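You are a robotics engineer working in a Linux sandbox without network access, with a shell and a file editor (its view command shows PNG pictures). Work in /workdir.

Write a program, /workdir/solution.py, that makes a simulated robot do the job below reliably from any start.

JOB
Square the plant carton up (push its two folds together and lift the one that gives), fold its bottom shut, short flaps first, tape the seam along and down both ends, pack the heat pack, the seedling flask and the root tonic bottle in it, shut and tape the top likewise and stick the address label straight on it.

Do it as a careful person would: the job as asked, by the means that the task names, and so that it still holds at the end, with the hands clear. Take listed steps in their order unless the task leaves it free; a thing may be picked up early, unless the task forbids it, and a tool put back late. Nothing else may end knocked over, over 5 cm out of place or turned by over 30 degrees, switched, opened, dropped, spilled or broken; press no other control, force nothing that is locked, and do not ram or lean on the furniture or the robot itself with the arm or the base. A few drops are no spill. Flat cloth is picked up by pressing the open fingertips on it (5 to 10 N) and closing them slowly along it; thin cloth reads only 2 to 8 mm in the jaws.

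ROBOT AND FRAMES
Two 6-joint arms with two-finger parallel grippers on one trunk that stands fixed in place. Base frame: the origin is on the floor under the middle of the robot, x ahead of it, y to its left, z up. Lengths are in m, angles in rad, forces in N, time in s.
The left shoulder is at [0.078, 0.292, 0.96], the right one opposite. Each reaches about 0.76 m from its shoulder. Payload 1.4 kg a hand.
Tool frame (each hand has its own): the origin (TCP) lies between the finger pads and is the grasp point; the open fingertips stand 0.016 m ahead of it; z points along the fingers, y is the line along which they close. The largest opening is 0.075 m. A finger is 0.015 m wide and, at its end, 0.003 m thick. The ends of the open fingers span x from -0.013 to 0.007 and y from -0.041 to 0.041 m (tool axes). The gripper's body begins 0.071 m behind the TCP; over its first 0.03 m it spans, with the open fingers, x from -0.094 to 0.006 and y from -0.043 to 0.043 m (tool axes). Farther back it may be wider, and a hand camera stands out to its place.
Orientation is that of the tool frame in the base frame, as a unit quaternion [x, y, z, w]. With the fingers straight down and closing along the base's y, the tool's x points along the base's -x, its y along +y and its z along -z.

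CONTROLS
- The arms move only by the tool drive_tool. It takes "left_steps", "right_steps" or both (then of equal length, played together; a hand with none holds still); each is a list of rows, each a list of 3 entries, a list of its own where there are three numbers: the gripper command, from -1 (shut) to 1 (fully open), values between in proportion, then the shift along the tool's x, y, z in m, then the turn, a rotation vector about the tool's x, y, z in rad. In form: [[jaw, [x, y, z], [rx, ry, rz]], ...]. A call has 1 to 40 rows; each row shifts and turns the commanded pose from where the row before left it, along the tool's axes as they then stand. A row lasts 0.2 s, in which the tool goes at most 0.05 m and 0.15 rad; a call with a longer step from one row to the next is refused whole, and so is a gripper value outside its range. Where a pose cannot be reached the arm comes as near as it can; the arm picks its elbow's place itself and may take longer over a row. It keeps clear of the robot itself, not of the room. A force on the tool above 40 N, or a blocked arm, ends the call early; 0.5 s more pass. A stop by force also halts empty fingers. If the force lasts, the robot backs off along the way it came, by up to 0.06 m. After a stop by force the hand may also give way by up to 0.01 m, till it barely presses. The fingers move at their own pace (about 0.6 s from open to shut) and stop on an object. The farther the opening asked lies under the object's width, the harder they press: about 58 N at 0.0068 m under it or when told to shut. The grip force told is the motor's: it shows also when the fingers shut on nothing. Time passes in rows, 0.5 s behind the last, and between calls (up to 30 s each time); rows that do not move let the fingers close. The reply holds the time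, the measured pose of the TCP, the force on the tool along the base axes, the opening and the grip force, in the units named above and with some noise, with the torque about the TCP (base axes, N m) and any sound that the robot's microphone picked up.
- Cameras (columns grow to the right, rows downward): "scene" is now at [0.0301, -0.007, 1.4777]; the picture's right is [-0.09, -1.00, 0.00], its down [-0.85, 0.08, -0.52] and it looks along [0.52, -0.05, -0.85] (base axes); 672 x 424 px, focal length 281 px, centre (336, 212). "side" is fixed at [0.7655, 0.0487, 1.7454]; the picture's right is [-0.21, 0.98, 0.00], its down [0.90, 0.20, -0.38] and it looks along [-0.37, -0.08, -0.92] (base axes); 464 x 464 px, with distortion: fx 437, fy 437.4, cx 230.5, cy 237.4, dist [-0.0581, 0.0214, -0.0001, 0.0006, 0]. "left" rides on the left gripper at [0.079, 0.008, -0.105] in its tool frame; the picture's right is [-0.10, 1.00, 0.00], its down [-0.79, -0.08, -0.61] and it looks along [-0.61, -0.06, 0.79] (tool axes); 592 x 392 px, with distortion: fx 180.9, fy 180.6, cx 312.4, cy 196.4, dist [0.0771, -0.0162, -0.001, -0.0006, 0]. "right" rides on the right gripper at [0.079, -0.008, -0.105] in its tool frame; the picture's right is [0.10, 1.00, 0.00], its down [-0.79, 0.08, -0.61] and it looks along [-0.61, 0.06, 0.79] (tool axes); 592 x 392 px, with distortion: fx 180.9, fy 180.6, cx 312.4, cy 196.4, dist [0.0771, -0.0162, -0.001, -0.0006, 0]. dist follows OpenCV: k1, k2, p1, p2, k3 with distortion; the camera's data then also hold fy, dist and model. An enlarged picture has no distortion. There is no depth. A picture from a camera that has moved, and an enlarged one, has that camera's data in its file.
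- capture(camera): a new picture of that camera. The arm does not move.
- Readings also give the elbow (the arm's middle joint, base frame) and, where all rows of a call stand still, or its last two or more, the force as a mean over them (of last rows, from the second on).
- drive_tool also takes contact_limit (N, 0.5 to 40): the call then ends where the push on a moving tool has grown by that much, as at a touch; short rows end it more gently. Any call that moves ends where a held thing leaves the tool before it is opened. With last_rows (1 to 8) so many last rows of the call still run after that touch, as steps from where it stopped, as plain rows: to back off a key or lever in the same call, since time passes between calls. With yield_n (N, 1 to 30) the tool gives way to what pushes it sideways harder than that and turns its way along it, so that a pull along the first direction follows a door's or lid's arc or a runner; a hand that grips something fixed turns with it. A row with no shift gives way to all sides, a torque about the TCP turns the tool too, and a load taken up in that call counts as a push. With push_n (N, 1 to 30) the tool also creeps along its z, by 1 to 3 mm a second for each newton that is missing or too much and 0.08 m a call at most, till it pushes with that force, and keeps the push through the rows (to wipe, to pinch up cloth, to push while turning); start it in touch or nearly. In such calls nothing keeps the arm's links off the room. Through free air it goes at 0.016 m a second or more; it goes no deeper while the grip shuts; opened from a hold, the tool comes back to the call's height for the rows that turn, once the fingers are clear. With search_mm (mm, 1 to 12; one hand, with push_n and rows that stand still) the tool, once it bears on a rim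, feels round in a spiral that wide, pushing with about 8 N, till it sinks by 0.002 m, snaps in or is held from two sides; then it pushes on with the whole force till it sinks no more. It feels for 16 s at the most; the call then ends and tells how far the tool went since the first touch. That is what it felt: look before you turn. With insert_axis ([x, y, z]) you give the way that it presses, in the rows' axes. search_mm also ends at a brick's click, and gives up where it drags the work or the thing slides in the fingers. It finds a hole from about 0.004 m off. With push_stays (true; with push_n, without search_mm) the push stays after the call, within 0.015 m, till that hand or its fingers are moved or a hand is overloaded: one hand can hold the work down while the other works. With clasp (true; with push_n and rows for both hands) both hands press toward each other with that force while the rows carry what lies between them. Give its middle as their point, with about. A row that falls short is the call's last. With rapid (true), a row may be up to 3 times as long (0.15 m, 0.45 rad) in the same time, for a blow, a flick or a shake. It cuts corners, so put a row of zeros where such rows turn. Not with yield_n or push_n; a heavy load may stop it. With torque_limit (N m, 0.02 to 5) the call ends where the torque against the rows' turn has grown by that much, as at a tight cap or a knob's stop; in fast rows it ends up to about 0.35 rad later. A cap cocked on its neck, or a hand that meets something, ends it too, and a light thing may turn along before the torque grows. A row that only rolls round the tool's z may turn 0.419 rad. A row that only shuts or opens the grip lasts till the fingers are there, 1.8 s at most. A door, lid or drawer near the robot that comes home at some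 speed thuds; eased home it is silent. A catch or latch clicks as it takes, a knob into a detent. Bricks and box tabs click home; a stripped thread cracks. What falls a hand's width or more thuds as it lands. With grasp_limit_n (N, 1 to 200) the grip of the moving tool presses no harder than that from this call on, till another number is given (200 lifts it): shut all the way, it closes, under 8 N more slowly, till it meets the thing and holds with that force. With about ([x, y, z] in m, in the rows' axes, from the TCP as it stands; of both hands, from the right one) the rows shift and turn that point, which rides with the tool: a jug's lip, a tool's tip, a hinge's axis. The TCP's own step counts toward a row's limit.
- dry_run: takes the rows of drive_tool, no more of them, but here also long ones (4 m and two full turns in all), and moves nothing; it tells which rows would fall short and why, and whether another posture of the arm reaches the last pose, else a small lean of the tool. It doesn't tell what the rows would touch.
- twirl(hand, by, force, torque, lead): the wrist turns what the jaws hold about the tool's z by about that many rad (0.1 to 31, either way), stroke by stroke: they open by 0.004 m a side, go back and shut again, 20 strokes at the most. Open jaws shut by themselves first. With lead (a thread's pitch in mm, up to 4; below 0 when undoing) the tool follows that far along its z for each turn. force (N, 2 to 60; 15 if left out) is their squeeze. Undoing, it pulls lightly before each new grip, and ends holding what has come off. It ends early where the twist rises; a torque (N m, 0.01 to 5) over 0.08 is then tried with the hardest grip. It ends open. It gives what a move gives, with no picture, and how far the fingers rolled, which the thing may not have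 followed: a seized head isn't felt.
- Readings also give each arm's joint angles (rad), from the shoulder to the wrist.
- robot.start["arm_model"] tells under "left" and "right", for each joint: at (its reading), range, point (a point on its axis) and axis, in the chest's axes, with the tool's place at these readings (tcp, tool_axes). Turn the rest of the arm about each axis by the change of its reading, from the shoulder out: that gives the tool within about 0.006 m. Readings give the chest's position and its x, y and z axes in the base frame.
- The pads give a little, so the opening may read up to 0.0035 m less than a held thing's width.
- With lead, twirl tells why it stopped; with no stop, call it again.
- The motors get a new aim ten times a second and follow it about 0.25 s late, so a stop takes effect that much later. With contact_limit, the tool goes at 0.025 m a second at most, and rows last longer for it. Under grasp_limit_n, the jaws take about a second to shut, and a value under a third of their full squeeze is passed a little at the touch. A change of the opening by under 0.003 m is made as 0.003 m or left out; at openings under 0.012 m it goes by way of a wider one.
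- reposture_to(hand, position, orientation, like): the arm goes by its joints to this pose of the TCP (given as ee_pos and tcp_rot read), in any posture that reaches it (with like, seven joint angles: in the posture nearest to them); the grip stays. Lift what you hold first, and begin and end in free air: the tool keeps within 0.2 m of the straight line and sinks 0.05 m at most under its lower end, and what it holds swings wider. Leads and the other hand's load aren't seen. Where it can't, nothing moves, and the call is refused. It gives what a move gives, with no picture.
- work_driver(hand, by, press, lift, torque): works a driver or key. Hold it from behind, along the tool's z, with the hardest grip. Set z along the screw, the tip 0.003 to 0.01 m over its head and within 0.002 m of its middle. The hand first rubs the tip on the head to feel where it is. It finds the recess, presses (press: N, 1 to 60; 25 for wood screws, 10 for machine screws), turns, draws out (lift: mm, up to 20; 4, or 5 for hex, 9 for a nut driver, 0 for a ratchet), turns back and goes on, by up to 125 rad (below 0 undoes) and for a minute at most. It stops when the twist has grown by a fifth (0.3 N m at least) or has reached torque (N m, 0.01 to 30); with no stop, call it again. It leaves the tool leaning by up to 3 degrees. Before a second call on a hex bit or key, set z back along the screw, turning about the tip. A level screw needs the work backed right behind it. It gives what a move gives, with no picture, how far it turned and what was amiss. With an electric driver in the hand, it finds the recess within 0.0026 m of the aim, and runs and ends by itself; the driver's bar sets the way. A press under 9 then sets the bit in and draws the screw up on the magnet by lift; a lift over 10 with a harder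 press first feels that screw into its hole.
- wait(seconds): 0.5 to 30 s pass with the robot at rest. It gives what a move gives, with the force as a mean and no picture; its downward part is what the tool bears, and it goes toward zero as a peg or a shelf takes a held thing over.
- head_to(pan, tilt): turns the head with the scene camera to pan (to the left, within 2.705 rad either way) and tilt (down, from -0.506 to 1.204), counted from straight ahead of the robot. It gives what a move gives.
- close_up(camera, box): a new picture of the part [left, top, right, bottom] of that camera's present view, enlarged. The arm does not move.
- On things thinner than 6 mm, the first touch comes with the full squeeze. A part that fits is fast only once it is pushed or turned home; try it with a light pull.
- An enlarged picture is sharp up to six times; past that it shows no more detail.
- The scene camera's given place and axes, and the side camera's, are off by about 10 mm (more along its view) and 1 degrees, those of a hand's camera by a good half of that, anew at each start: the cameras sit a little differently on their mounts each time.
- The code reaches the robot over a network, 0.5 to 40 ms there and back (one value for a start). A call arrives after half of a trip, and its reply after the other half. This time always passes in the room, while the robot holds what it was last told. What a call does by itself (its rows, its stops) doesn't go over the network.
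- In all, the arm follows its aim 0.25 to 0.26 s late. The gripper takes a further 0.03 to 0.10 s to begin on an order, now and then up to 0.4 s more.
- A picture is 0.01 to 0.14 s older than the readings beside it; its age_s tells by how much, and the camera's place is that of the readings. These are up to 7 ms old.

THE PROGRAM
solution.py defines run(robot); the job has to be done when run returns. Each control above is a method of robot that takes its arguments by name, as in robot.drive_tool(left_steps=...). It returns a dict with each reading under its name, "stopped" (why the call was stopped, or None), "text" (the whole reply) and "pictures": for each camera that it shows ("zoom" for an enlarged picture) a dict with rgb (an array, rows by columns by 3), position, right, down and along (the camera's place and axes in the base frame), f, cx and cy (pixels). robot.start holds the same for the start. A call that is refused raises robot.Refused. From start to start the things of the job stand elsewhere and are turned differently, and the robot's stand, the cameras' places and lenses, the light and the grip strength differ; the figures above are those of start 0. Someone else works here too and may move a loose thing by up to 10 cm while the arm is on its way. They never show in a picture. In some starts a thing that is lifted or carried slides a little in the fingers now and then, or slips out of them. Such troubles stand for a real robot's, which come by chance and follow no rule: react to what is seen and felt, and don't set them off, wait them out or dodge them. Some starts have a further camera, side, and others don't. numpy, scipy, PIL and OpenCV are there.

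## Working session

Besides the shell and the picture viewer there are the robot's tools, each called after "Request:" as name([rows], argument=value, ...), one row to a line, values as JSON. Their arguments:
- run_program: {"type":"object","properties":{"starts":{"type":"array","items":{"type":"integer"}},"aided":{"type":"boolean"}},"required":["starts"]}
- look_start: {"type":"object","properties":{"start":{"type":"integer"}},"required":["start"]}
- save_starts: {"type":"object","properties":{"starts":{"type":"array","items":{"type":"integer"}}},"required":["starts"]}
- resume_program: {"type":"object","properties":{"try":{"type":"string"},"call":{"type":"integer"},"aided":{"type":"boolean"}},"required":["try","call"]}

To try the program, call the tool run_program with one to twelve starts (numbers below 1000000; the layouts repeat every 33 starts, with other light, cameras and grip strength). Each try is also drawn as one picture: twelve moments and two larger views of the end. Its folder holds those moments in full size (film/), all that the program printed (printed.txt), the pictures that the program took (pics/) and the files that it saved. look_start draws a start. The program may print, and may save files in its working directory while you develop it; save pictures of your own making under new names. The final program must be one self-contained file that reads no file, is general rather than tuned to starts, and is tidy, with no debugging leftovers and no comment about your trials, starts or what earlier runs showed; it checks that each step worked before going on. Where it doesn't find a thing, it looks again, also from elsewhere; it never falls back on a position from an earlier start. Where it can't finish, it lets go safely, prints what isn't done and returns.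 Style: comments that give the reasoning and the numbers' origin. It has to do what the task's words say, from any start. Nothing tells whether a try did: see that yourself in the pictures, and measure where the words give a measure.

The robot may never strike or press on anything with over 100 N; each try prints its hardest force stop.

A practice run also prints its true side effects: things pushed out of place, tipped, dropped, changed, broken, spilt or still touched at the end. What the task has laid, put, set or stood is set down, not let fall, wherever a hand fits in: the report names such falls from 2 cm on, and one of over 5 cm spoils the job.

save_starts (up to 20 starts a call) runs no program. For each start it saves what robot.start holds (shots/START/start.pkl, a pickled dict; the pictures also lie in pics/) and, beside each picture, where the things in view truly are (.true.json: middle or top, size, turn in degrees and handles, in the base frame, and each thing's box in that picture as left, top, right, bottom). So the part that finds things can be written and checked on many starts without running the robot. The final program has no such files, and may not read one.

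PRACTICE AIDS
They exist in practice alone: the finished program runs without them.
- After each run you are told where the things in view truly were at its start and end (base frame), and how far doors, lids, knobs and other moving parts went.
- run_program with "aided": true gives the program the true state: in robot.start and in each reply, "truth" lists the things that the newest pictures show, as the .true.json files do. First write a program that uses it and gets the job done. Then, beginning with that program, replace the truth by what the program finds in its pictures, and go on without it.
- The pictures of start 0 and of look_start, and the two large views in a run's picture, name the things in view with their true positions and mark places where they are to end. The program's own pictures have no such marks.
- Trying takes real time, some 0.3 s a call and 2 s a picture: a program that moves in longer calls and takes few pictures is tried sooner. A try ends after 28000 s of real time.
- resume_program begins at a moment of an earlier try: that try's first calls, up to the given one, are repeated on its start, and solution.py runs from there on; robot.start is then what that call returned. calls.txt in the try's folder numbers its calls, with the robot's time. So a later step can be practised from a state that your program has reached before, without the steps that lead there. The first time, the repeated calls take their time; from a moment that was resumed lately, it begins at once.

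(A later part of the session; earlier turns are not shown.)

```bash
cd /workdir && cat mockparts.py && cat mj && sed -n '/^def layout/,$p' tools.py
```

```text
def _see(self,guess=None,shear=False):
    if guess is not None: self.set_carton(guess)
    return 0.0
Job.see_carton=_see
Job.see_thing=lambda self,*a:0.0
def see_flat(eyes):
    C=_MW.carton.as_flat();return vec(C[0,3],C[1,3],math.atan2(C[1,0],C[0,0])),None
def note(*a): NOTES.append(' '.join(str(np.round(x,3)) if isinstance(x,(float,np.ndarray)) else str(x) for x in a))
#!/usr/bin/env python3
"""./mj [-v] starts... : the whole job on the mock"""
import sys,time
exec(open('/workdir/tools.py').read())
V='-v' in sys.argv
def one(s):
    w=mock(s);t0=time.time();out=[]
    for n,step in enumerate(Job.STEPS):
        WARN.clear();NOTES.clear();err=''
        try: getattr(w,step)();w.look_round()
        except Failed as e: err=' FAILED '+str(e)+' @'+'>'.join(f.name for f in traceback.extract_tb(e.__traceback__)[1:])
        except Exception as e: err=' EXC '+traceback.format_exc()[-300:]
        if WARN or err or V: out.append('   %s: %s%s'%(step,warns(),err)+(''.join('\n        '+x for x in NOTES if not x.startswith('steer')) if V else ''))
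        if err: break
    return '%d (%.0fs, %d rows)\n'%(s,time.time()-t0,w.rig.rows)+'\n'.join(out)
if __name__=='__main__':
    from multiprocessing import Pool
    S=[int(a) for a in sys.argv[1:] if a!='-v'] or range(33)
    for s in S: layout(s)
    with Pool(2) as p:
        for r in p.imap(one,S): print(r,flush=True)
def layout(start):
    f='/workdir/layouts.pkl';L=pickle.load(open(f,'rb')) if os.path.exists(f) else {}
    if start not in L:
        t=truth0(start);P={}
        for k,n in {'flask':'seedling flask','bottle':'root tonic bottle','heat pack':'heat pack','gun':'green tape gun','label':'address label'}.items():
            if n in t: o=t[n];P[k]=flat_pose(*(o['handles'][0] if k=='gun' else o['centre'])[:2],rad(o['yaw']+90*(k=='label')),FRAME_Z[k])
        if start==4: P['gun']=flat_pose(0.529,0.354,0,FRAME_Z['gun'])
        if start==32: P['gun']=flat_pose(0.503,0.422,0,FRAME_Z['gun'])
        e=round(find_table(View(pickle.load(open(f'/workdir/shots/{start}/start.pkl','rb'))['pictures']['scene']))[0]/0.05)*0.05
        L[start]=(P,e,round((P['gun'][1,3]+0.078-0.426)/0.05)*0.05+0.426,true_flat(start));pickle.dump(L,open(f,'wb'))
    return L[start]
def mock(start=None,w=None):
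    Rig.play=_mockplay;Rig.call=lambda *a,**k:None
    if w is None:
        w=Job.__new__(Job);rig=Rig.__new__(Rig);rig.reply={}
        for h in HANDS: rig.reply.update({h+'_ee_pos':PARK[h][:3,3],h+'_tcp_rot':Rotation.from_matrix(PARK[h][:3,:3]).as_quat(),h+'_opening':0.075})
        rig.left,rig.right=rig.arms=[Arm(rig,h) for h in HANDS];w.rig=rig;w.eyes=None;Room.__init__(w,rig)
        P,e,b,flat=layout(start);w.set_table(e,b)
        for k,T in P.items(): w.put(k,T)
        w.set_carton(lying(flat_pose(*flat),FLAT_ANGLE))
    w.rig.job=w;w.rig.rows=0
    exec(open('/workdir/mockparts.py').read(),globals())
    globals()['_MW']=w;NOTES.clear();WARN.clear();return w
```

```bash
cd /workdir && cat src/a_kin.py src/b_rig.py src/d_room.py
```

```text
import copy
import math
import numpy as np
import cv2
from scipy.optimize import least_squares
from scipy.spatial.transform import Rotation

# ------------------------------------------------------------------ geometry

UP = np.array([0.0, 0.0, 1.0])
EX = np.array([1.0, 0.0, 0.0])
EY = np.array([0.0, 1.0, 0.0])
rad = math.radians


def vec(*a):
    return np.array(a, float)


def unit(v):
    v = np.asarray(v, float)
    return v / np.linalg.norm(v)


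def rot(axis, angle):
    return cv2.Rodrigues(unit(axis) * angle)[0]


def rotvec(R):
    return Rotation.from_matrix(R).as_rotvec()


def wrap(a):
    return (a + math.pi) % (2 * math.pi) - math.pi


def pose(p=0.0, R=np.eye(3)):
    T = np.eye(4)
    T[:3, :3] = R
    T[:3, 3] = p
    return T


def inv(T):
    return pose(-T[:3, :3].T @ T[:3, 3], T[:3, :3].T)


def apply(T, p):
    return np.asarray(p, float) @ T[:3, :3].T + T[:3, 3]


def shifted(T, d):
    return pose(T[:3, 3] + d, T[:3, :3])


def turned(T, point, axis, angle):
    """T turned about the line through point along axis."""
    R = rot(axis, angle)
    return pose(point + R @ (T[:3, 3] - point), R @ T[:3, :3])


def frame(z, y):
    """Tool axes with the fingers along z, closing as nearly as may be along y."""
    z = unit(z)
    y = unit(y - z * np.dot(y, z))
    return np.column_stack([np.cross(y, z), y, z])


def blend(A, B, s):
    R = A[:3, :3] @ cv2.Rodrigues(rotvec(A[:3, :3].T @ B[:3, :3]) * s)[0]
    return pose(A[:3, 3] + s * (B[:3, 3] - A[:3, 3]), R)


def apart(A, B):
    """Distance and angle between two poses."""
    return (np.linalg.norm(A[:3, 3] - B[:3, 3]), np.linalg.norm(rotvec(A[:3, :3].T @ B[:3, :3])))


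# ---------------------------------------------------------------- kinematics
# Link lengths and joint ranges are those of robot.start["arm_model"], turned to the zero posture.
# Joints are kept here in one sense for both arms: yaw (to the left), shoulder, elbow, wrist pitch,
# wrist yaw and roll.

SIDE = {"left": 1.0, "right": -1.0}
BASE_X, BASE_Y, SHOULDER_R, SHOULDER_Z = 0.06, 0.30, 0.02, 0.96
UPPER, FORE, FORE_BEND = 0.264, math.hypot(0.245, 0.06), math.atan2(0.06, 0.245)
WRIST, HAND_Z, HAND_X = 0.074, 0.1663, 0.044
Q_LOW = vec(-2.58, -1.536, 0.035, -1.536, -1.536, -2.059)
Q_HIGH = vec(2.58, 2.059, 3.054, 1.536, 1.536, 2.059)
TOOL_AT_ZERO = np.array([[0, 0, 1], [0, 1, 0], [-1, 0, 0]], float)


def joints_of(hand, reading):
    s, r = SIDE[hand], reading
    return vec(-s * r[0], r[1], r[3], r[4], s * (r[5] - math.pi / 2), -s * r[6])


def reading_of(hand, q):
    s = SIDE[hand]
    return [float(v) for v in (-s * q[0], q[1], 0.0, q[2], q[3], s * q[4] + math.pi / 2, -s * q[5])]


def chain(hand, q):
    """Tool pose, and a point and an axis of each joint."""
    R1 = rot(UP, q[0])
    side = R1[:, 1]
    base = vec(BASE_X, SIDE[hand] * BASE_Y, SHOULDER_Z)
    shoulder = base + SHOULDER_R * R1[:, 0]
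    elbow = shoulder + UPPER * (R1 @ vec(math.sin(q[1]), 0, math.cos(q[1])))
    a = q[1] + q[2] - FORE_BEND
    pitch_joint = elbow + FORE * (R1 @ vec(math.sin(a), 0, math.cos(a)))
    R4 = R1 @ rot(EY, q[1] + q[2] + q[3] - math.pi / 2)
    wrist = pitch_joint + WRIST * R4[:, 0]
    R6 = R4 @ rot(UP, q[4]) @ rot(EX, q[5]) @ TOOL_AT_ZERO
    T = pose(wrist + HAND_Z * R6[:, 2] + HAND_X * R6[:, 0], R6)
    return (T, np.array([base, shoulder, elbow, pitch_joint, wrist, wrist]),
            np.array([UP, side, side, side, R4[:, 2], R6[:, 2]]))


def fk(hand, q):
    return chain(hand, q)[0]


def ik(hand, T, offset=0.0):
    """Joints for a tool pose (elbow up), and by how many rad they keep off their ends (< 0: out of reach)."""
    w = T[:3, 3] - HAND_Z * T[:3, 2] - HAND_X * T[:3, 0] - (BASE_X, SIDE[hand] * BASE_Y, SHOULDER_Z)
    yaw = math.atan2(w[1], w[0])
    c, s = math.cos(yaw), math.sin(yaw)
    M = np.array([[c, s, 0], [-s, c, 0], [0, 0, 1]]) @ T[:3, :3] @ TOOL_AT_ZERO.T
    pitch = math.atan2(-M[2, 0], M[0, 0])
    r = math.hypot(w[0], w[1]) - SHOULDER_R - WRIST * math.cos(pitch)
    z = w[2] + WRIST * math.sin(pitch)
    d = math.hypot(r, z)
    bend = math.acos(min(1.0, max(-1.0, (d * d - UPPER ** 2 - FORE ** 2) / (2 * UPPER * FORE))))
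    q2 = math.atan2(r, z) - math.atan2(FORE * math.sin(bend), UPPER + FORE * math.cos(bend))
    q3 = bend + FORE_BEND
    q = vec(yaw, q2, q3, wrap(pitch - q2 - q3 + math.pi / 2), math.asin(min(1.0, max(-1.0, M[1, 0]))),
            math.atan2(-M[1, 2], M[1, 1]))
    margin = min((q - offset - Q_LOW).min(), (Q_HIGH - q + offset).min())
    # A stretched elbow is stiff to steer, so the last centimetres of reach count as a joint's end too.
    return q, min(margin, (UPPER + FORE - 0.004 - d) * 10)


# ------------------------------------------------------------------- motion

HANDS = ("left", "right")
OPEN, SHUT = 1.0, -1.0
MAX_OPENING = 0.075
TIP = 0.016                                 # the fingertips' place along the tool's z
STIFFNESS = vec(80, 80, 80, 12, 12, 12)     # N m per rad: each joint's torque over its lag, from the readings
LAG = vec(0.004, 0.011, 0.009, 0.010, 0.010, 0.008)     # rad by which friction holds each joint back


class Failed(Exception):
    """A step did not work and cannot be put right."""


def jaw_for(width):
    return float(np.clip(2 * width / MAX_OPENING - 1, -1, 1))


def line(A, B, step=0.03, turn=0.12):
    """Poses from A (left out) to B, no more than step (m) and turn (rad) apart."""
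    d, a = apart(A, B)
    n = max(1, math.ceil(max(d / step, a / turn) - 1e-6))
    return [blend(A, B, (i + 1) / n) for i in range(n)]


def through(A, ways, step=0.03, turn=0.12):
    out = []
    for B in ways:
        out += line(A, B, step, turn)
        A = B
    return out


class Arm:
    """One arm, steered by true tool poses in the base frame.

    The motors' readings differ from true poses by the joints' zero offsets and a shift of the whole arm.
    The joints are soft springs with friction, so the command is the aim plus what each joint will lag by:
    its friction, the load's weight and the push that is wanted.
    """

    def __init__(self, rig, hand):
        self.rig, self.hand = rig, hand
        self.offset, self.shift = np.zeros(6), np.zeros(3)
        self.jaw = jaw_for(self.opening())
        self.weight, self.weight_at = 0.0, np.zeros(3)
        self.push_at = vec(0, 0, TIP)       # where in the tool frame a push acts
        self.restart()

    def restart(self):
        """Take the arm to be told just where it is, as at the start and after a stop."""
        self.told, self.aim = self.motor_pose(), self.read()
        self.lead, self.trim = np.zeros(6), np.zeros(6)
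        self.push = np.zeros(3)

    def motor_pose(self):
        reply = self.rig.reply
        return pose(reply[self.hand + "_ee_pos"], Rotation.from_quat(reply[self.hand + "_tcp_rot"]).as_matrix())

    def joints(self):
        return ik(self.hand, self.motor_pose())[0]

    def tool_at(self, q):
        return shifted(fk(self.hand, q + self.offset), self.shift)

    def read(self):
        return self.tool_at(self.joints())

    def solve(self, T):
        """The motors' angles for a true pose, and their margin to the joints' ends."""
        q, margin = ik(self.hand, shifted(T, -self.shift), self.offset)
        return q - self.offset, margin

    def margin(self, T):
        return self.solve(T)[1]

    def set_offset(self, offset, shift):
        q = self.solve(self.aim)[0]
        self.offset, self.shift = offset, shift
        self.aim = self.tool_at(q)

    def opening(self):
        return self.rig.reply[self.hand + "_opening"]

    def force(self):
        return np.array(self.rig.reply[self.hand + "_contact_force"])

    def command(self, T, push):
        """Take T as the next aim; returns the motor pose to ask for."""
        q = self.solve(T)[0]
        change = q - self.solve(self.aim)[0]
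        self.aim = T
        self.lead = np.clip(self.lead + 10 * change, -LAG, LAG)
        self.trim = self.trim * math.exp(-np.linalg.norm(change) / 0.5)     # a trim holds near its posture only
        tool, points, axes = chain(self.hand, q + self.offset)
        moment = (np.cross(apply(tool, self.push_at) - points, push)
                  + np.cross(apply(tool, self.weight_at) - points, self.weight * UP))
        q = q + self.lead + self.trim + np.sum(axes * moment, 1) / STIFFNESS
        return fk(self.hand, np.clip(q, Q_LOW + 0.005, Q_HIGH - 0.005))

    def move(self, *ways, step=0.03, turn=0.12, push=None, **options):
        """Along straight lines; the push (N, base axes) changes evenly to the one given, or to none."""
        return self.rig.play({self: through(self.aim, ways, step, turn)}, {self: push}, **options)

    def move_by(self, d, **options):
        return self.move(shifted(self.aim, d), **options)

    def arc(self, T, start=None):
        """The path to T that is straight in the joints; unlike a straight line it never leaves their range."""
        a, b = self.solve(self.aim if start is None else start)[0], self.solve(T)[0]
        fine = [self.tool_at(a + (b - a) * s) for s in np.linspace(0, 1, 21)]
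        worst = np.max([apart(A, B) for A, B in zip(fine, fine[1:])], axis=0)
        n = max(1, math.ceil(20 * max(worst[0] / 0.035, worst[1] / 0.11)))
        return [self.tool_at(a + (b - a) * (i + 1) / n) for i in range(n)]

    def swing(self, T):
        return self.rig.play({self: self.arc(T)})

    def grip(self, jaw, force=None):
        self.jaw = jaw
        options = {} if force is None else {"grasp_limit_n": force}
        self.rig.play({self: [self.aim]}, {self: self.push}, **options)
        return self.opening()

    def settle(self, tolerance=0.001, tries=4):
        """In free air: trim each joint until the tool reads its aim."""
        for _ in range(tries):
            d, a = apart(self.read(), self.aim)
            if d < tolerance and a < 12 * tolerance:
                break
            error = self.solve(self.aim)[0] - self.joints()
            off = np.abs(error) > tolerance * vec(1, 1, 1, 2, 2, 5)
            self.lead = np.where(off, 0.8 * LAG * np.sign(error), self.lead)
            self.trim = np.clip(self.trim + np.where(off, error, 0) * 0.9, -0.1, 0.1)
            self.rig.play({self: [self.aim]}, {self: self.push})


class Rig:
    """The robot with its two arms and its last readings."""

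    def __init__(self, robot):
        self.robot = robot
        self.reply = robot.start
        self.left, self.right = self.arms = [Arm(self, hand) for hand in HANDS]

    def arm(self, hand):
        return self.left if hand == "left" else self.right

    def call(self, name, **args):
        reply = getattr(self.robot, name)(**args)
        if "left_ee_pos" in reply:
            self.reply = reply
        return reply

    def play(self, paths, pushes=None, **options):
        """Run each arm's poses, one a row, side by side. Returns why it stopped early, or None.

        drive_tool's rows count from the commanded pose, which the robot does not tell, so it is tracked here.
        """
        n, commands = max(len(p) for p in paths.values()), {}
        for arm, path in paths.items():
            push = (pushes or {}).get(arm)
            push = np.zeros(3) if push is None else np.asarray(push, float)
            pushed = push if push.ndim == 2 else np.linspace(arm.push, push, n + 1)[1:]
            commands[arm] = [arm.told] + [arm.command(path[min(i, len(path) - 1)], pushed[i]) for i in range(n)]
            arm.push = pushed[-1]
        rows = {arm: [] for arm in paths}
        for i in range(n):
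            parts = max(len(line(c[i], c[i + 1], 0.048, 0.145)) for c in commands.values())
            for arm, c in commands.items():
                D = [inv(blend(c[i], c[i + 1], k / parts)) @ blend(c[i], c[i + 1], (k + 1) / parts) for k in range(parts)]
                rows[arm] += [[arm.jaw, d[:3, 3].tolist(), rotvec(d[:3, :3]).tolist()] for d in D]
                arm.told = c[i + 1]
        for first in range(0, len(rows[arm]), 40):
            reply = self.call("drive_tool", **{a.hand + "_steps": r[first:first + 40] for a, r in rows.items()}, **options)
            why = reply["stopped"] or ("out of reach" if "out of reach" in reply["text"] else None)
            if why:
                for arm in paths:
                    arm.restart()
                return why
        return None

    def move_both(self, left, right, step=0.03, turn=0.12, pushes=(None, None), **options):
        goals = dict(zip(self.arms, (left, right)))
        n = max(len(line(arm.aim, T, step, turn)) for arm, T in goals.items())
        return self.play({arm: [blend(arm.aim, T, (i + 1) / n) for i in range(n)] for arm, T in goals.items()},
                         dict(zip(self.arms, pushes)), **options)

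    def picture(self, camera, box=None):
        if box is None:
            return self.call("capture", camera=camera)["pictures"][camera]
        return self.call("close_up", camera=camera, box=[int(round(v)) for v in box])["pictures"]["zoom"]

# ----------------------------------------------------------------- clearance
# The gripper's outline was measured in enlarged pictures. Each finger is a wedge, straight along the
# tool's +x side, where the camera stands out on its stalk.

FINGER = ((0.016, -0.003, 0.008, 0.003), (0.005, -0.014, 0.009, 0.004), (-0.006, -0.025, 0.010, 0.006),
          (-0.023, -0.043, 0.010, 0.015), (-0.040, -0.062, 0.010, 0.025), (-0.052, -0.090, 0.010, 0.028),
          (-0.066, -0.090, 0.010, 0.030))  # z, from x, to x, thickness


def hand_balls(opening):
    """Balls (x, y, z, radius) in the tool frame that stand for the gripper."""
    balls = [(x, s * (opening / 2 + y), z, 0.0) for z, x0, x1, thick in FINGER for s in (-1, 1) for y in (0, thick)
             for x in np.linspace(x0, x1, 2 + int((x1 - x0) / 0.03))]
    balls += [(x, y, -0.077, 0.010) for x in (-0.085, -0.057, -0.028, 0.0) for y in (-0.035, -0.012, 0.012, 0.035)]
    balls += [(-0.044, 0, z, 0.031) for z in (-0.10, -0.125)] + [(-0.08, 0, -0.098, 0.014)]
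    balls += [(x, 0, -0.122, 0.008) for x in (-0.005, 0.012, 0.029, 0.046, 0.063)] + [(0.087, 0, -0.117, 0.021)]
    return np.array(balls)


FINGER_BALLS = np.count_nonzero(hand_balls(0)[:, 3] == 0)       # these come first


def arm_balls(hand, q):
    """Balls that stand for the wrist's motors and the two links."""
    _, (_, shoulder, elbow, pitch, wrist, _), axes = chain(hand, q)
    balls = [(*wrist, 0.042), (*pitch, 0.045)] + [(*(wrist + 0.04 * axes[4]), 0.04)]
    balls += [(*(pitch + (elbow - pitch) * s), 0.045) for s in np.arange(1, 6) / 5]
    return np.array(balls + [(*(elbow + (shoulder - elbow) * s), 0.05) for s in (0.25, 0.5, 0.75)])


def placed_balls(T, balls):
    return np.column_stack([apply(T, balls[:, :3]), balls[:, 3]])


def body_balls(hand, T, opening):
    return np.vstack([placed_balls(T, hand_balls(opening)), arm_balls(hand, ik(hand, T)[0])])


def balls_gap(a, b):
    return (np.linalg.norm(a[:, None, :3] - b[:, :3], axis=2) - a[:, 3:] - b[:, 3]).min()


class Thing:
    """A box, or an upright cylinder, about the pose T."""

    def __init__(self, T, half, is_round=False):
        self.T, self.half, self.is_round = T, np.asarray(half, float), is_round

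    def gap(self, balls):
        p = np.abs((balls[:, :3] - self.T[:3, 3]) @ self.T[:3, :3])
        if self.is_round:
            p = np.column_stack([np.hypot(p[:, 0], p[:, 1]) - self.half[0], p[:, 2] - self.half[2]])
        else:
            p = p - self.half
        return (np.linalg.norm(np.maximum(p, 0), axis=1) + np.minimum(p.max(1), 0) - balls[:, 3]).min()

    def rim(self):
        """Points round its upper edge."""
        if self.is_round:
            return placed_balls(self.T, np.array([(math.cos(a), math.sin(a), 1, 0) for a in np.arange(16) * math.pi / 8]) * (*self.half, 0))
        return self.footprint() + vec(0, 0, self.half[2], 0)

    def shell(self):
        """Points round its top, its middle and its foot."""
        top = self.rim() if self.is_round else self.rim()[::2]
        return np.vstack([top - vec(0, 0, s * self.half[2], 0) for s in (0, 1, 2)])

    def footprint(self):
        """Balls along its outline, at half its height."""
        if self.is_round:
            return np.array([[*self.T[:3, 3], self.half[0]]])
        s = np.linspace(-1, 1, 9)
        return placed_balls(self.T, np.array([(a, b, 0, 0) for a in s for b in s if 1 in (abs(a), abs(b))]) * (*self.half, 0))


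# The robot's own platform, head pole and arm columns, fitted to what dry_run refuses.
OWN_BODY = [Thing(pose((0.0, 0.0, 0.75)), (0.16, 0.48, 0.10)), Thing(pose((0.0, 0.0, 1.1)), (0.045, 0.045, 0.5), True)]
OWN_COLUMNS = [Thing(pose((BASE_X, s * BASE_Y, 0.9)), (0.045, 0.045, 0.13), True) for s in (1, -1)]


def own_gap(balls):
    return min(clearance(balls, OWN_BODY), clearance(balls[:-4], OWN_COLUMNS))      # the last balls are the upper arm


def clearance(balls, things):
    return min((t.gap(balls) for t in things), default=1.0)


def tip_pose(point, R, at=(0.002, 0.0, TIP)):
    """The tool pose with axes R whose point at (the shut fingertips, unless given) lies at point."""
    return pose(point - R @ np.asarray(at, float), R)


def pointing(heading, slope, roll):
    """Tool axes with the fingers toward heading and down by slope; at roll 0 the camera is on top."""
    return rot(UP, heading) @ rot(EY, slope) @ frame(EX, -EY) @ rot(UP, roll)


def lean_in(arm, T, point=None):
    """T, tipped about point, or its own origin, toward the arm's shoulder by as little as brings it well within reach."""
    point = T[:3, 3] if point is None else point
    axis = np.cross(point - (BASE_X, SIDE[arm.hand] * BASE_Y, 0), UP)
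    tipped = (turned(T, point, axis, a) for a in np.radians(np.arange(0, 42, 2)))
    return next((P for P in tipped if arm.margin(P) > 0.1), T)
```

```bash
cd /workdir && cat src/f_carton.py src/g_job.py src/g_look.py src/x_job.py
```

```text
# ---------------------------------------------------------------- the carton

END, SIDE_WALL, RIM = LENGTH / 2 + BOARD, WIDTH / 2 + BOARD, HEIGHT / 2 + BOARD / 2     # outer half sizes when shut
TOP, BOTTOM = 1, -1
FRONT, RIGHT, BACK, LEFT = range(4)
LYING = np.column_stack([EY, UP, EX])       # the carton's axes as it lies at first, its bottom toward the robot


class Carton:
    """Four walls hinged into a loop, with a flap at each end of each.

    T is its middle: x along the long walls, y from the front wall to the back wall, z toward the top flaps.
    angle is 0 when flat and a right angle when square; flaps[end] holds how far each flap is folded in.
    """

    def __init__(self, R, xy, angle=math.pi / 2, flaps=None):
        self.angle = angle
        self.flaps = {TOP: np.zeros(4), BOTTOM: np.zeros(4)} if flaps is None else {e: f.copy() for e, f in flaps.items()}
        self.T = pose((*xy[:2], 0.0), R)
        self.T[2, 3] = TABLE - self.plates()[..., 2].min()

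    def hinges(self):
        """The four creases between the walls, from the left fold round by the front wall."""
        rise = WIDTH / 2 * vec(-math.cos(self.angle), math.sin(self.angle), 0)
        return np.array([s * LENGTH / 2 * EX + r * rise for s, r in ((1, -1), (-1, -1), (-1, 1), (1, 1))])

    def plates(self):
        """The eight corners of each wall and flap."""
        hinges, out = self.hinges(), []
        for i in range(4):
            a, b = hinges[i], hinges[(i + 1) % 4]
            along = unit(b - a)
            normal = vec(-along[1], along[0], 0)
            short = BOARD * (i % 2)                     # the short flaps hinge one board lower, and are longer
            ends = np.array([a, b]) + BOARD / 2 * normal
            out.append((ends, -(HEIGHT / 2 - short) * UP, (HEIGHT - 2 * short) * UP, normal))
            for end in (TOP, BOTTOM):
                c, s = math.cos(self.flaps[end][i]), math.sin(self.flaps[end][i])
                out.append((ends + 0.003 * np.array([along, -along]), end * (HEIGHT / 2 - short) * UP,
                            (FLAP + short) * (end * c * UP - s * normal), c * normal + end * s * UP))
        ends, start, reach, normal = (np.array(a) for a in zip(*out))
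        corner = (ends[:, :, None, None] + start[:, None, None, None] + vec(0, 1)[:, None, None] * reach[:, None, None, None]
                  + vec(-1, 1)[:, None] * BOARD / 2 * normal[:, None, None, None])
        return apply(self.T, corner.reshape(12, 8, 3))

    def gaps(self, balls, but=None):
        """Each ball's distance from the nearest wall or flap, leaving out the flap but (its wall and end)."""
        plates = self.plates()
        if but is not None:
            plates = np.delete(plates, 3 * but[0] + (1 if but[1] == TOP else 2), 0)
        axes = np.stack([plates[:, i] - plates[:, 0] for i in (4, 2, 1)], 1)
        size = np.linalg.norm(axes, axis=2)
        p = np.einsum("pij,pbj->pbi", axes / size[..., None], balls[:, :3] - plates.mean(1)[:, None])
        return np.linalg.norm(np.maximum(np.abs(p) - size[:, None] / 2, 0), axis=2).min(0) - balls[:, 3]

    def upper_end(self):
        return TOP if self.T[2, 2] > 0 else BOTTOM

    def moved(self, T):
        """The same carton with its middle at T, on the table or not."""
        other = copy.copy(self)
        other.T = T
        return other

    def changed(self, shift=(0, 0), turn=0.0, angle=0.0):
        return Carton(rot(UP, turn) @ self.T[:3, :3], self.T[:2, 3] + shift, self.angle + angle, self.flaps)

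    def hull(self):
        p = apply(inv(self.T), self.plates().reshape(-1, 3))
        return Thing(self.T @ pose((p.max(0) + p.min(0)) / 2), (p.max(0) - p.min(0)) / 2)

    def as_flat(self):
        """While it lies on its front wall: the frame that it would have if it fell flat."""
        R = self.T[:3, :3] @ LYING.T
        p = apply(self.T, self.hinges()[0]) - FLAT_HALF[1] * R[:, 1]
        return pose((*p[:2], TABLE), R)


def lying(C, angle):
    """The carton opened by angle from its flat place C."""
    return Carton(C[:3, :3] @ LYING, apply(C, (0, WIDTH / 2 * (1 - math.cos(angle)), 0)), angle)


def covered(view, balls, margin):
    """The pixels that these balls may hide."""
    mask = np.zeros(view.rgb.shape[:2], np.uint8)
    depth = apply(inv(view.T), balls[:, :3])[:, 2]
    for uv, d, r in zip(view.project(balls[:, :3]), depth, balls[:, 3]):
        if d > 0.02 and np.abs(uv).max() < 5000:
            cv2.circle(mask, (int(uv[0]), int(uv[1])), int(view.f[0] * (r + margin) / d), 1, -1)
    return mask > 0


def card_evidence(view, arms):
    """1 where the picture shows card, lit or shaded, -1 where not, and 0 where an arm may hide it."""
    h, s, v = hsv_of(view.rgb)
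    card = np.clip((s - 0.33) / 0.1, -1, 1)
    card = np.minimum(card, np.clip((16 - np.abs(h - 31)) / 4, -1, 1))
    card = np.minimum(card, np.clip((v - 0.05) / 0.03, -1, 1))
    card[(s > 0.76) & (v > 0.4)] = -1       # the heat pack's orange
    card[covered(view, arms, 0.03) & (card < 0)] = 0
    return card


def outline(view, plates, shrink=1):
    mask = np.zeros((int(view.size[1]) // shrink, int(view.size[0]) // shrink), np.uint8)
    for uv in view.project(plates):
        points = np.round(((uv + 0.5) / shrink - 0.5) * 16).astype(np.int32)
        cv2.fillConvexPoly(mask, cv2.convexHull(points), 1, cv2.LINE_8, 4)
    return mask


def climb(score, x, steps, rounds):
    """Pattern search: try each step both ways, then halve the steps."""
    x, steps = np.array(x, float), np.array(steps, float)
    best = score(x)
    for _ in range(rounds):
        for _ in range(12):
            before = best
            for step in steps:
                for sign in (1, -1):
                    value = score(x + sign * step)
                    if value > best:
                        x, best = x + sign * step, value
                        break
            if best == before:
                break
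        steps = steps / 2
    return x, best


def fit_carton(view, hidden, guess, shear=False, far=False):
    """The carton whose outline covers most card, and the share of that outline that shows card."""
    evidence = card_evidence(view, hidden)

    def made(x):
        return guess.changed(x[:2], x[2], x[3])

    def scorer(shrink):
        small = cv2.resize(evidence, None, fx=1 / shrink, fy=1 / shrink, interpolation=cv2.INTER_AREA)
        return lambda x: float(small[:int(view.size[1]) // shrink, :int(view.size[0]) // shrink]
                               [outline(view, made(x).plates(), shrink) > 0].sum())

    along = guess.T[:2, 0]
    steps = [(0.01, 0, 0, 0), (0, 0.01, 0, 0), (0, 0, 0.08, 0)]
    if shear:       # either long wall may be the one that is best seen
        steps += [(0, 0, 0, 0.1), (*(0.0075 * along), 0, 0.1), (*(-0.0075 * along), 0, 0.1)]
    starts = [np.zeros(4)]
    if far:
        starts += [vec(a, b, 0, 0) for a in (-0.07, 0, 0.07) for b in (-0.07, 0, 0.07) if a or b]
    coarse = scorer(1 if far else 2)
    x = max((climb(coarse, x, steps, 2) for x in starts), key=lambda r: r[1])[0]
    carton = made(climb(scorer(1), x, np.array(steps) / 4, 3)[0])
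    seen = evidence[(outline(view, carton.plates()) > 0) & (evidence != 0)]
    return carton, (np.mean(seen > 0) if len(seen) > 300 else 0.0)


# ---------------------------------------------------------- moving about safely

class Room:
    """What stands where, and ways for the arms that keep off it."""

    def __init__(self, rig):
        self.rig = rig
        self.things, self.places = {}, {}       # the shapes to keep off, and the loose things' own frames
        self.held = {hand: np.zeros((0, 4)) for hand in HANDS}      # balls in the tool frame for what a hand carries

    def other(self, arm):
        return self.rig.right if arm is self.rig.left else self.rig.left

    def balls(self, arm, T=None, opening=None):
        T = arm.aim if T is None else T
        opening = max(arm.opening(), (arm.jaw + 1) / 2 * MAX_OPENING) if opening is None else opening
        return np.vstack([placed_balls(T, self.held[arm.hand]), body_balls(arm.hand, T, opening)])

    def hiding(self):
        return np.vstack([self.balls(arm, arm.read()) for arm in self.rig.arms])

    def gaps(self, arm, T, skip=(), opening=None, beside=None):
        """The room (m) that the arm has at T: to its joints' ends, the robot's body, the other arm and each thing."""
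        balls = self.balls(arm, T, opening)
        gaps = [arm.margin(T) / 8, own_gap(balls) - 0.015]
        if "arm" not in skip:
            gaps.append(balls_gap(balls, self.balls(self.other(arm)) if beside is None else beside))
        if "table" not in skip:
            gaps.append((balls[:, 2] - balls[:, 3]).min() - TABLE)
        return vec(*gaps, *(t.gap(balls) for name, t in self.things.items() if name not in skip))

    def gap(self, *args):
        return self.gaps(*args).min()

    def travel(self, arm, T, skip=()):
        """Swing to T, by way of other poses if the direct way comes nearer to anything than its two ends do."""
        if arm.margin(T) < -0.02:
            raise Failed("the %s arm cannot reach where it has to go" % arm.hand)
        start, beside, rng = arm.aim, self.balls(self.other(arm)), np.random.default_rng(0)
        ends = np.minimum(self.gaps(arm, start, skip), self.gaps(arm, T, skip))
        need = np.minimum(ends - 0.003, np.r_[0.01, 0.015, 0.045, [0.03] * (len(ends) - 3)])
        lifts = [vec(*d) for d in ((0, 0, 0.06), (0, 0, 0.12), (-0.04, 0, 0.2), (-0.04, 0.08 * SIDE[arm.hand], 0.06))]
        routes = [[]] + [[shifted(P, d)] for d in lifts for P in (T, start)]
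        routes += [[shifted(start, a), shifted(T, b)] for a in lifts for b in lifts]
        routes += [[shifted(start, d), PARK[arm.hand], shifted(T, d)] for d in lifts]
        a, b = arm.solve(start)[0], arm.solve(T)[0]
        routes += [[arm.tool_at(q + rng.normal(0, 0.35, 6) - vec(0, 0.2, 0, 0, 0, 0)) for q in middles]
                   for middles in [[(a + b) / 2]] * 40 + [[a, b]] * 80]
        best, way = -1.0, None
        for ways in routes:
            if any(arm.margin(P) < 0.05 for P in ways):
                continue
            path, spare = sum((arm.arc(B, A) for A, B in zip([start] + ways, ways + [T])), []), 0.0
            for P in path:
                spare = min(spare, (self.gaps(arm, P, skip, None, beside) - need).min())
                if spare <= best:
                    break
            if spare > best:
                best, way = spare, path
            if best == 0:
                break
        if best < -0.015:
            raise Failed("the %s arm finds no free way" % arm.hand)
        why = self.rig.play({arm: way})
        if why:
            raise Failed("the %s arm was stopped on its way: %s" % (arm.hand, why))

    def park(self, *arms):
        for arm in arms or self.rig.arms:
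            if apart(arm.aim, PARK[arm.hand])[0] > 0.02:
                self.travel(arm, PARK[arm.hand])

    def carton_room(self, states):
        """The least room between the carton, in these states, and the other things."""
        points = np.vstack([t.shell() for name, t in self.things.items() if name != "carton"] + [vec(9, 0, 0, 0)])
        return min(carton.hull().gap(points) for carton in states)

    def room_on(self, arm, way, cartons, opening, floor, pinched=None):
        """The least room along a way on which the fingertips, and nothing else, touch the carton.

        Near the tips the room is counted in proportion, as an angle. Gives up once it is under floor.
        """
        room = min(arm.margin(T) for T in way) / 8
        depth = (TIP - hand_balls(opening)[:, 2]) / 0.07
        for T, carton in zip(way, cartons):
            if room < floor:
                break
            balls = self.balls(arm, T, opening)[len(self.held[arm.hand]):]
            gaps = carton.gaps(balls)
            if pinched is not None:
                gaps[:FINGER_BALLS] = carton.gaps(balls[:FINGER_BALLS], pinched)
            gaps[:len(depth)] = np.where(depth > 0.2, gaps[:len(depth)] / np.clip(depth, 0.2, 1), 1)
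            room = min(room, gaps.min(), self.gap(arm, T, ("arm", "carton"), opening))
        return room

    def best_ways(self, options, cartons, openings, enough=0.02, pinched=None):
        """Of each arm's ways (a pose for each of these states of the carton) the one, or the pair, with most room.

        The options come in the order of preference. Returns the index for each arm, and the room.
        """
        ranked = []
        for arm, ways in options.items():
            rooms, opening = [], openings[arm]
            for way in ways:
                rooms.append(min(enough, self.room_on(arm, way, cartons, opening, max(rooms, default=-1) - 0.012, pinched)))
                if rooms.count(enough) == 12:
                    break
            ranked.append([(i, rooms[i], [self.balls(arm, T, opening) for T in ways[i]])
                           for i in sorted(range(len(rooms)), key=lambda i: -rooms[i])[:12]])
        if len(ranked) == 1:
            return ranked[0][0][:2]
        best = (None, None, -1.0)
        for i, room_i, balls_i in ranked[0]:
            for k, room_k, balls_k in ranked[1]:
                if min(room_i, room_k) > best[2]:
                    room = min(room_i, room_k, min(map(balls_gap, balls_i, balls_k)) - 0.015)
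                    best = max(best, (i, k, room), key=lambda b: b[2])
        return best


# ------------------------------------------------------- keeping track of things

SEEN = 0.6              # the share of a thing's outline that must show
STRAY = 0.12            # a loose thing may have been moved by 0.1 m


class Looking(Room):
    """Where the loose things are. They are looked for again before each step, and from the hand before each grip."""

    def put(self, name, T):
        self.places[name], self.things[name] = T, shape_of(name, T)
        if name == "label":
            self.things["feeder"] = Thing(T @ FEEDER.T, FEEDER.half)

    def lifted(self, name):
        del self.places[name], self.things[name]

    def set_table(self, edge, bench):
        """The leaflet's foot stands 0.42 m behind the table's edge, and it leans back by 36 degrees."""
        self.table_edge, self.bench_edge = edge, bench
        self.things["leaflet"] = Thing(pose((edge + 0.415, bench - 0.46, TABLE), rot(EY, rad(36))) @ pose((0.002, 0, 0.165)),
                                       (0.002, 0.26, 0.165))

    def see_thing(self, name, camera="scene"):
        """Look for it near where it was. Returns how far it has moved, or None if it is not to be seen."""
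        old = self.places[name]
        if camera == "scene":
            view = self.eyes.close(np.vstack([corners(pose(old[:3, 3]), (STRAY, STRAY)), self.things[name].rim()[:, :3]]))
        else:
            view = self.eyes.look(camera)
        T, share = find_thing(view, name, np.repeat(old[:2, 3], 2) + STRAY * vec(-1, 1, -1, 1))
        note("see", name, camera, T[:2, 3], math.degrees(math.atan2(T[1, 0], T[0, 0])), "share %.2f moved %.4f" % (share, apart(old, T)[0]))
        if share < SEEN:
            return None
        if name == "heat pack" and T[:3, 0] @ old[:3, 0] < 0:
            T = T @ pose(R=rot(UP, math.pi))
        self.put(name, T)
        return apart(old, T)[0]

    def search(self, name):
        """Look for it all over the table: from the head, and failing that from each hand."""
        x0, x1, finds = self.table_edge - 0.15 * (name == "gun"), self.table_edge + 0.44, []
        for y in (-0.25, 0.1, 0.45):
            view = self.eyes.close(corners(flat_pose((x0 + x1) / 2, y, 0), ((x1 - x0) / 2 + 0.03, 0.26), 0.0, 0.08), margin=0)
            finds.append(find_thing(view, name, (x0, x1, y - 0.21, y + 0.21)))
        for arm, y in ((self.rig.left, 0.35), (self.rig.left, 0.1), (self.rig.right, -0.2)):
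            if max(share for _, share in finds) > SEEN + 0.1:
                break
            self.travel(arm, pose((0.48, y, 1.08), pointing(0, rad(55), math.pi)))
            finds.append(find_thing(self.eyes.look(arm.hand), name, (x0, x1, y - 0.25, y + 0.25)))
            self.park(arm)
        T, share = max(finds, key=lambda find: find[1])
        if share < SEEN:
            raise Failed("the %s is not to be seen" % name)
        self.put(name, T)
        self.see_thing(name)

    def survey(self):
        """A thing that does not show now is hidden, and is taken to be where it was last seen."""
        for name in list(self.places):
            self.see_thing(name)

    def reach_for(self, name, arm, plan):
        """Bring the hand near the thing and look from there. plan() gives the pose to look from and the pose to grip in.

        Returns the latter, corrected by what the hand saw.
        """
        for _ in range(5):
            near, T = plan()
            before = self.places[name]
            self.travel(arm, near)
            arm.settle(0.003, 2)
            if self.see_thing(name, arm.hand) is None:
                self.park(arm)
                if self.see_thing(name) is None:
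                    self.search(name)
                continue
            if self.things[name].is_round:
                self.put(name, pose(self.places[name][:3, 3], before[:3, :3]))
            d, a = apart(before, self.places[name])
            if d < 0.012 and a < rad(8):
                return self.places[name] @ inv(before) @ T
        raise Failed("the %s is not to be seen from the hand" % name)


# ------------------------------------------------------------- the whole job

class Job(Labelling):
    def __init__(self, robot):
        self.rig = Rig(robot)
        self.eyes = Eyes(self.rig)
        Room.__init__(self, self.rig)

    def prepare(self):
        rig = self.rig
        rig.call("head_to", pan=0.1, tilt=1.0)
        rig.play({arm: arm.arc(PARK[arm.hand]) for arm in rig.arms})
        if not any(calibrate(rig, self.eyes) for _ in range(3)):
            raise Failed("the cameras cannot be matched to the flat carton")
        self.set_carton(lying(flat_pose(*see_flat(self.eyes)[0]), FLAT_ANGLE))
        self.set_table(*find_table(self.eyes.look()))
        for name in PARTS:
            self.search(name)

    def look_round(self):
        self.park()
        self.see_carton()
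        self.survey()

    def turn_bottom_up(self):
        xy = self.spot + (0.02, -0.01)
        room, holds = self.plan_turn(0, xy)
        self.turn_carton(0, xy, holds)

    def shut_flaps(self):
        self.fold_short_flaps()
        self.look_round()
        self.crease_long_flaps(self.spot, rad(30))

    def tape_bottom(self):
        self.gun_home = self.take_gun(FIRST_GRIP)
        self.lay_gun(self.crosswise(), FIRST_GRIP)
        self.tape()

    def tape(self):
        self.take_gun(WORK_GRIP)
        self.tape_seam()
        self.lay_gun(self.crosswise(), WORK_GRIP)

    def turn_on_end(self):
        xy = self.spot + (0.04, -0.01)
        room, holds = self.plan_turn(1, xy)
        self.turn_carton(1, xy, holds)

    def turn_upright(self):
        self.right_carton(self.spot, PACKING_HEADING)

    def pack_all(self):
        for name in PACKING:
            self.pack(name)

    def slide_back(self):
        self.slide_carton(self.spot + (0.02, -0.01), math.pi / 2)

    def return_gun(self):
        self.take_gun(FIRST_GRIP)
        self.lay_gun(self.gun_home, FIRST_GRIP)

    def label(self):
        self.stick_label()
        self.press_label()

    spot = vec(0.46, 0.01)
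    STEPS = "square_up turn_bottom_up shut_flaps tape_bottom turn_on_end turn_upright pack_all slide_back shut_flaps tape return_gun label".split()
```

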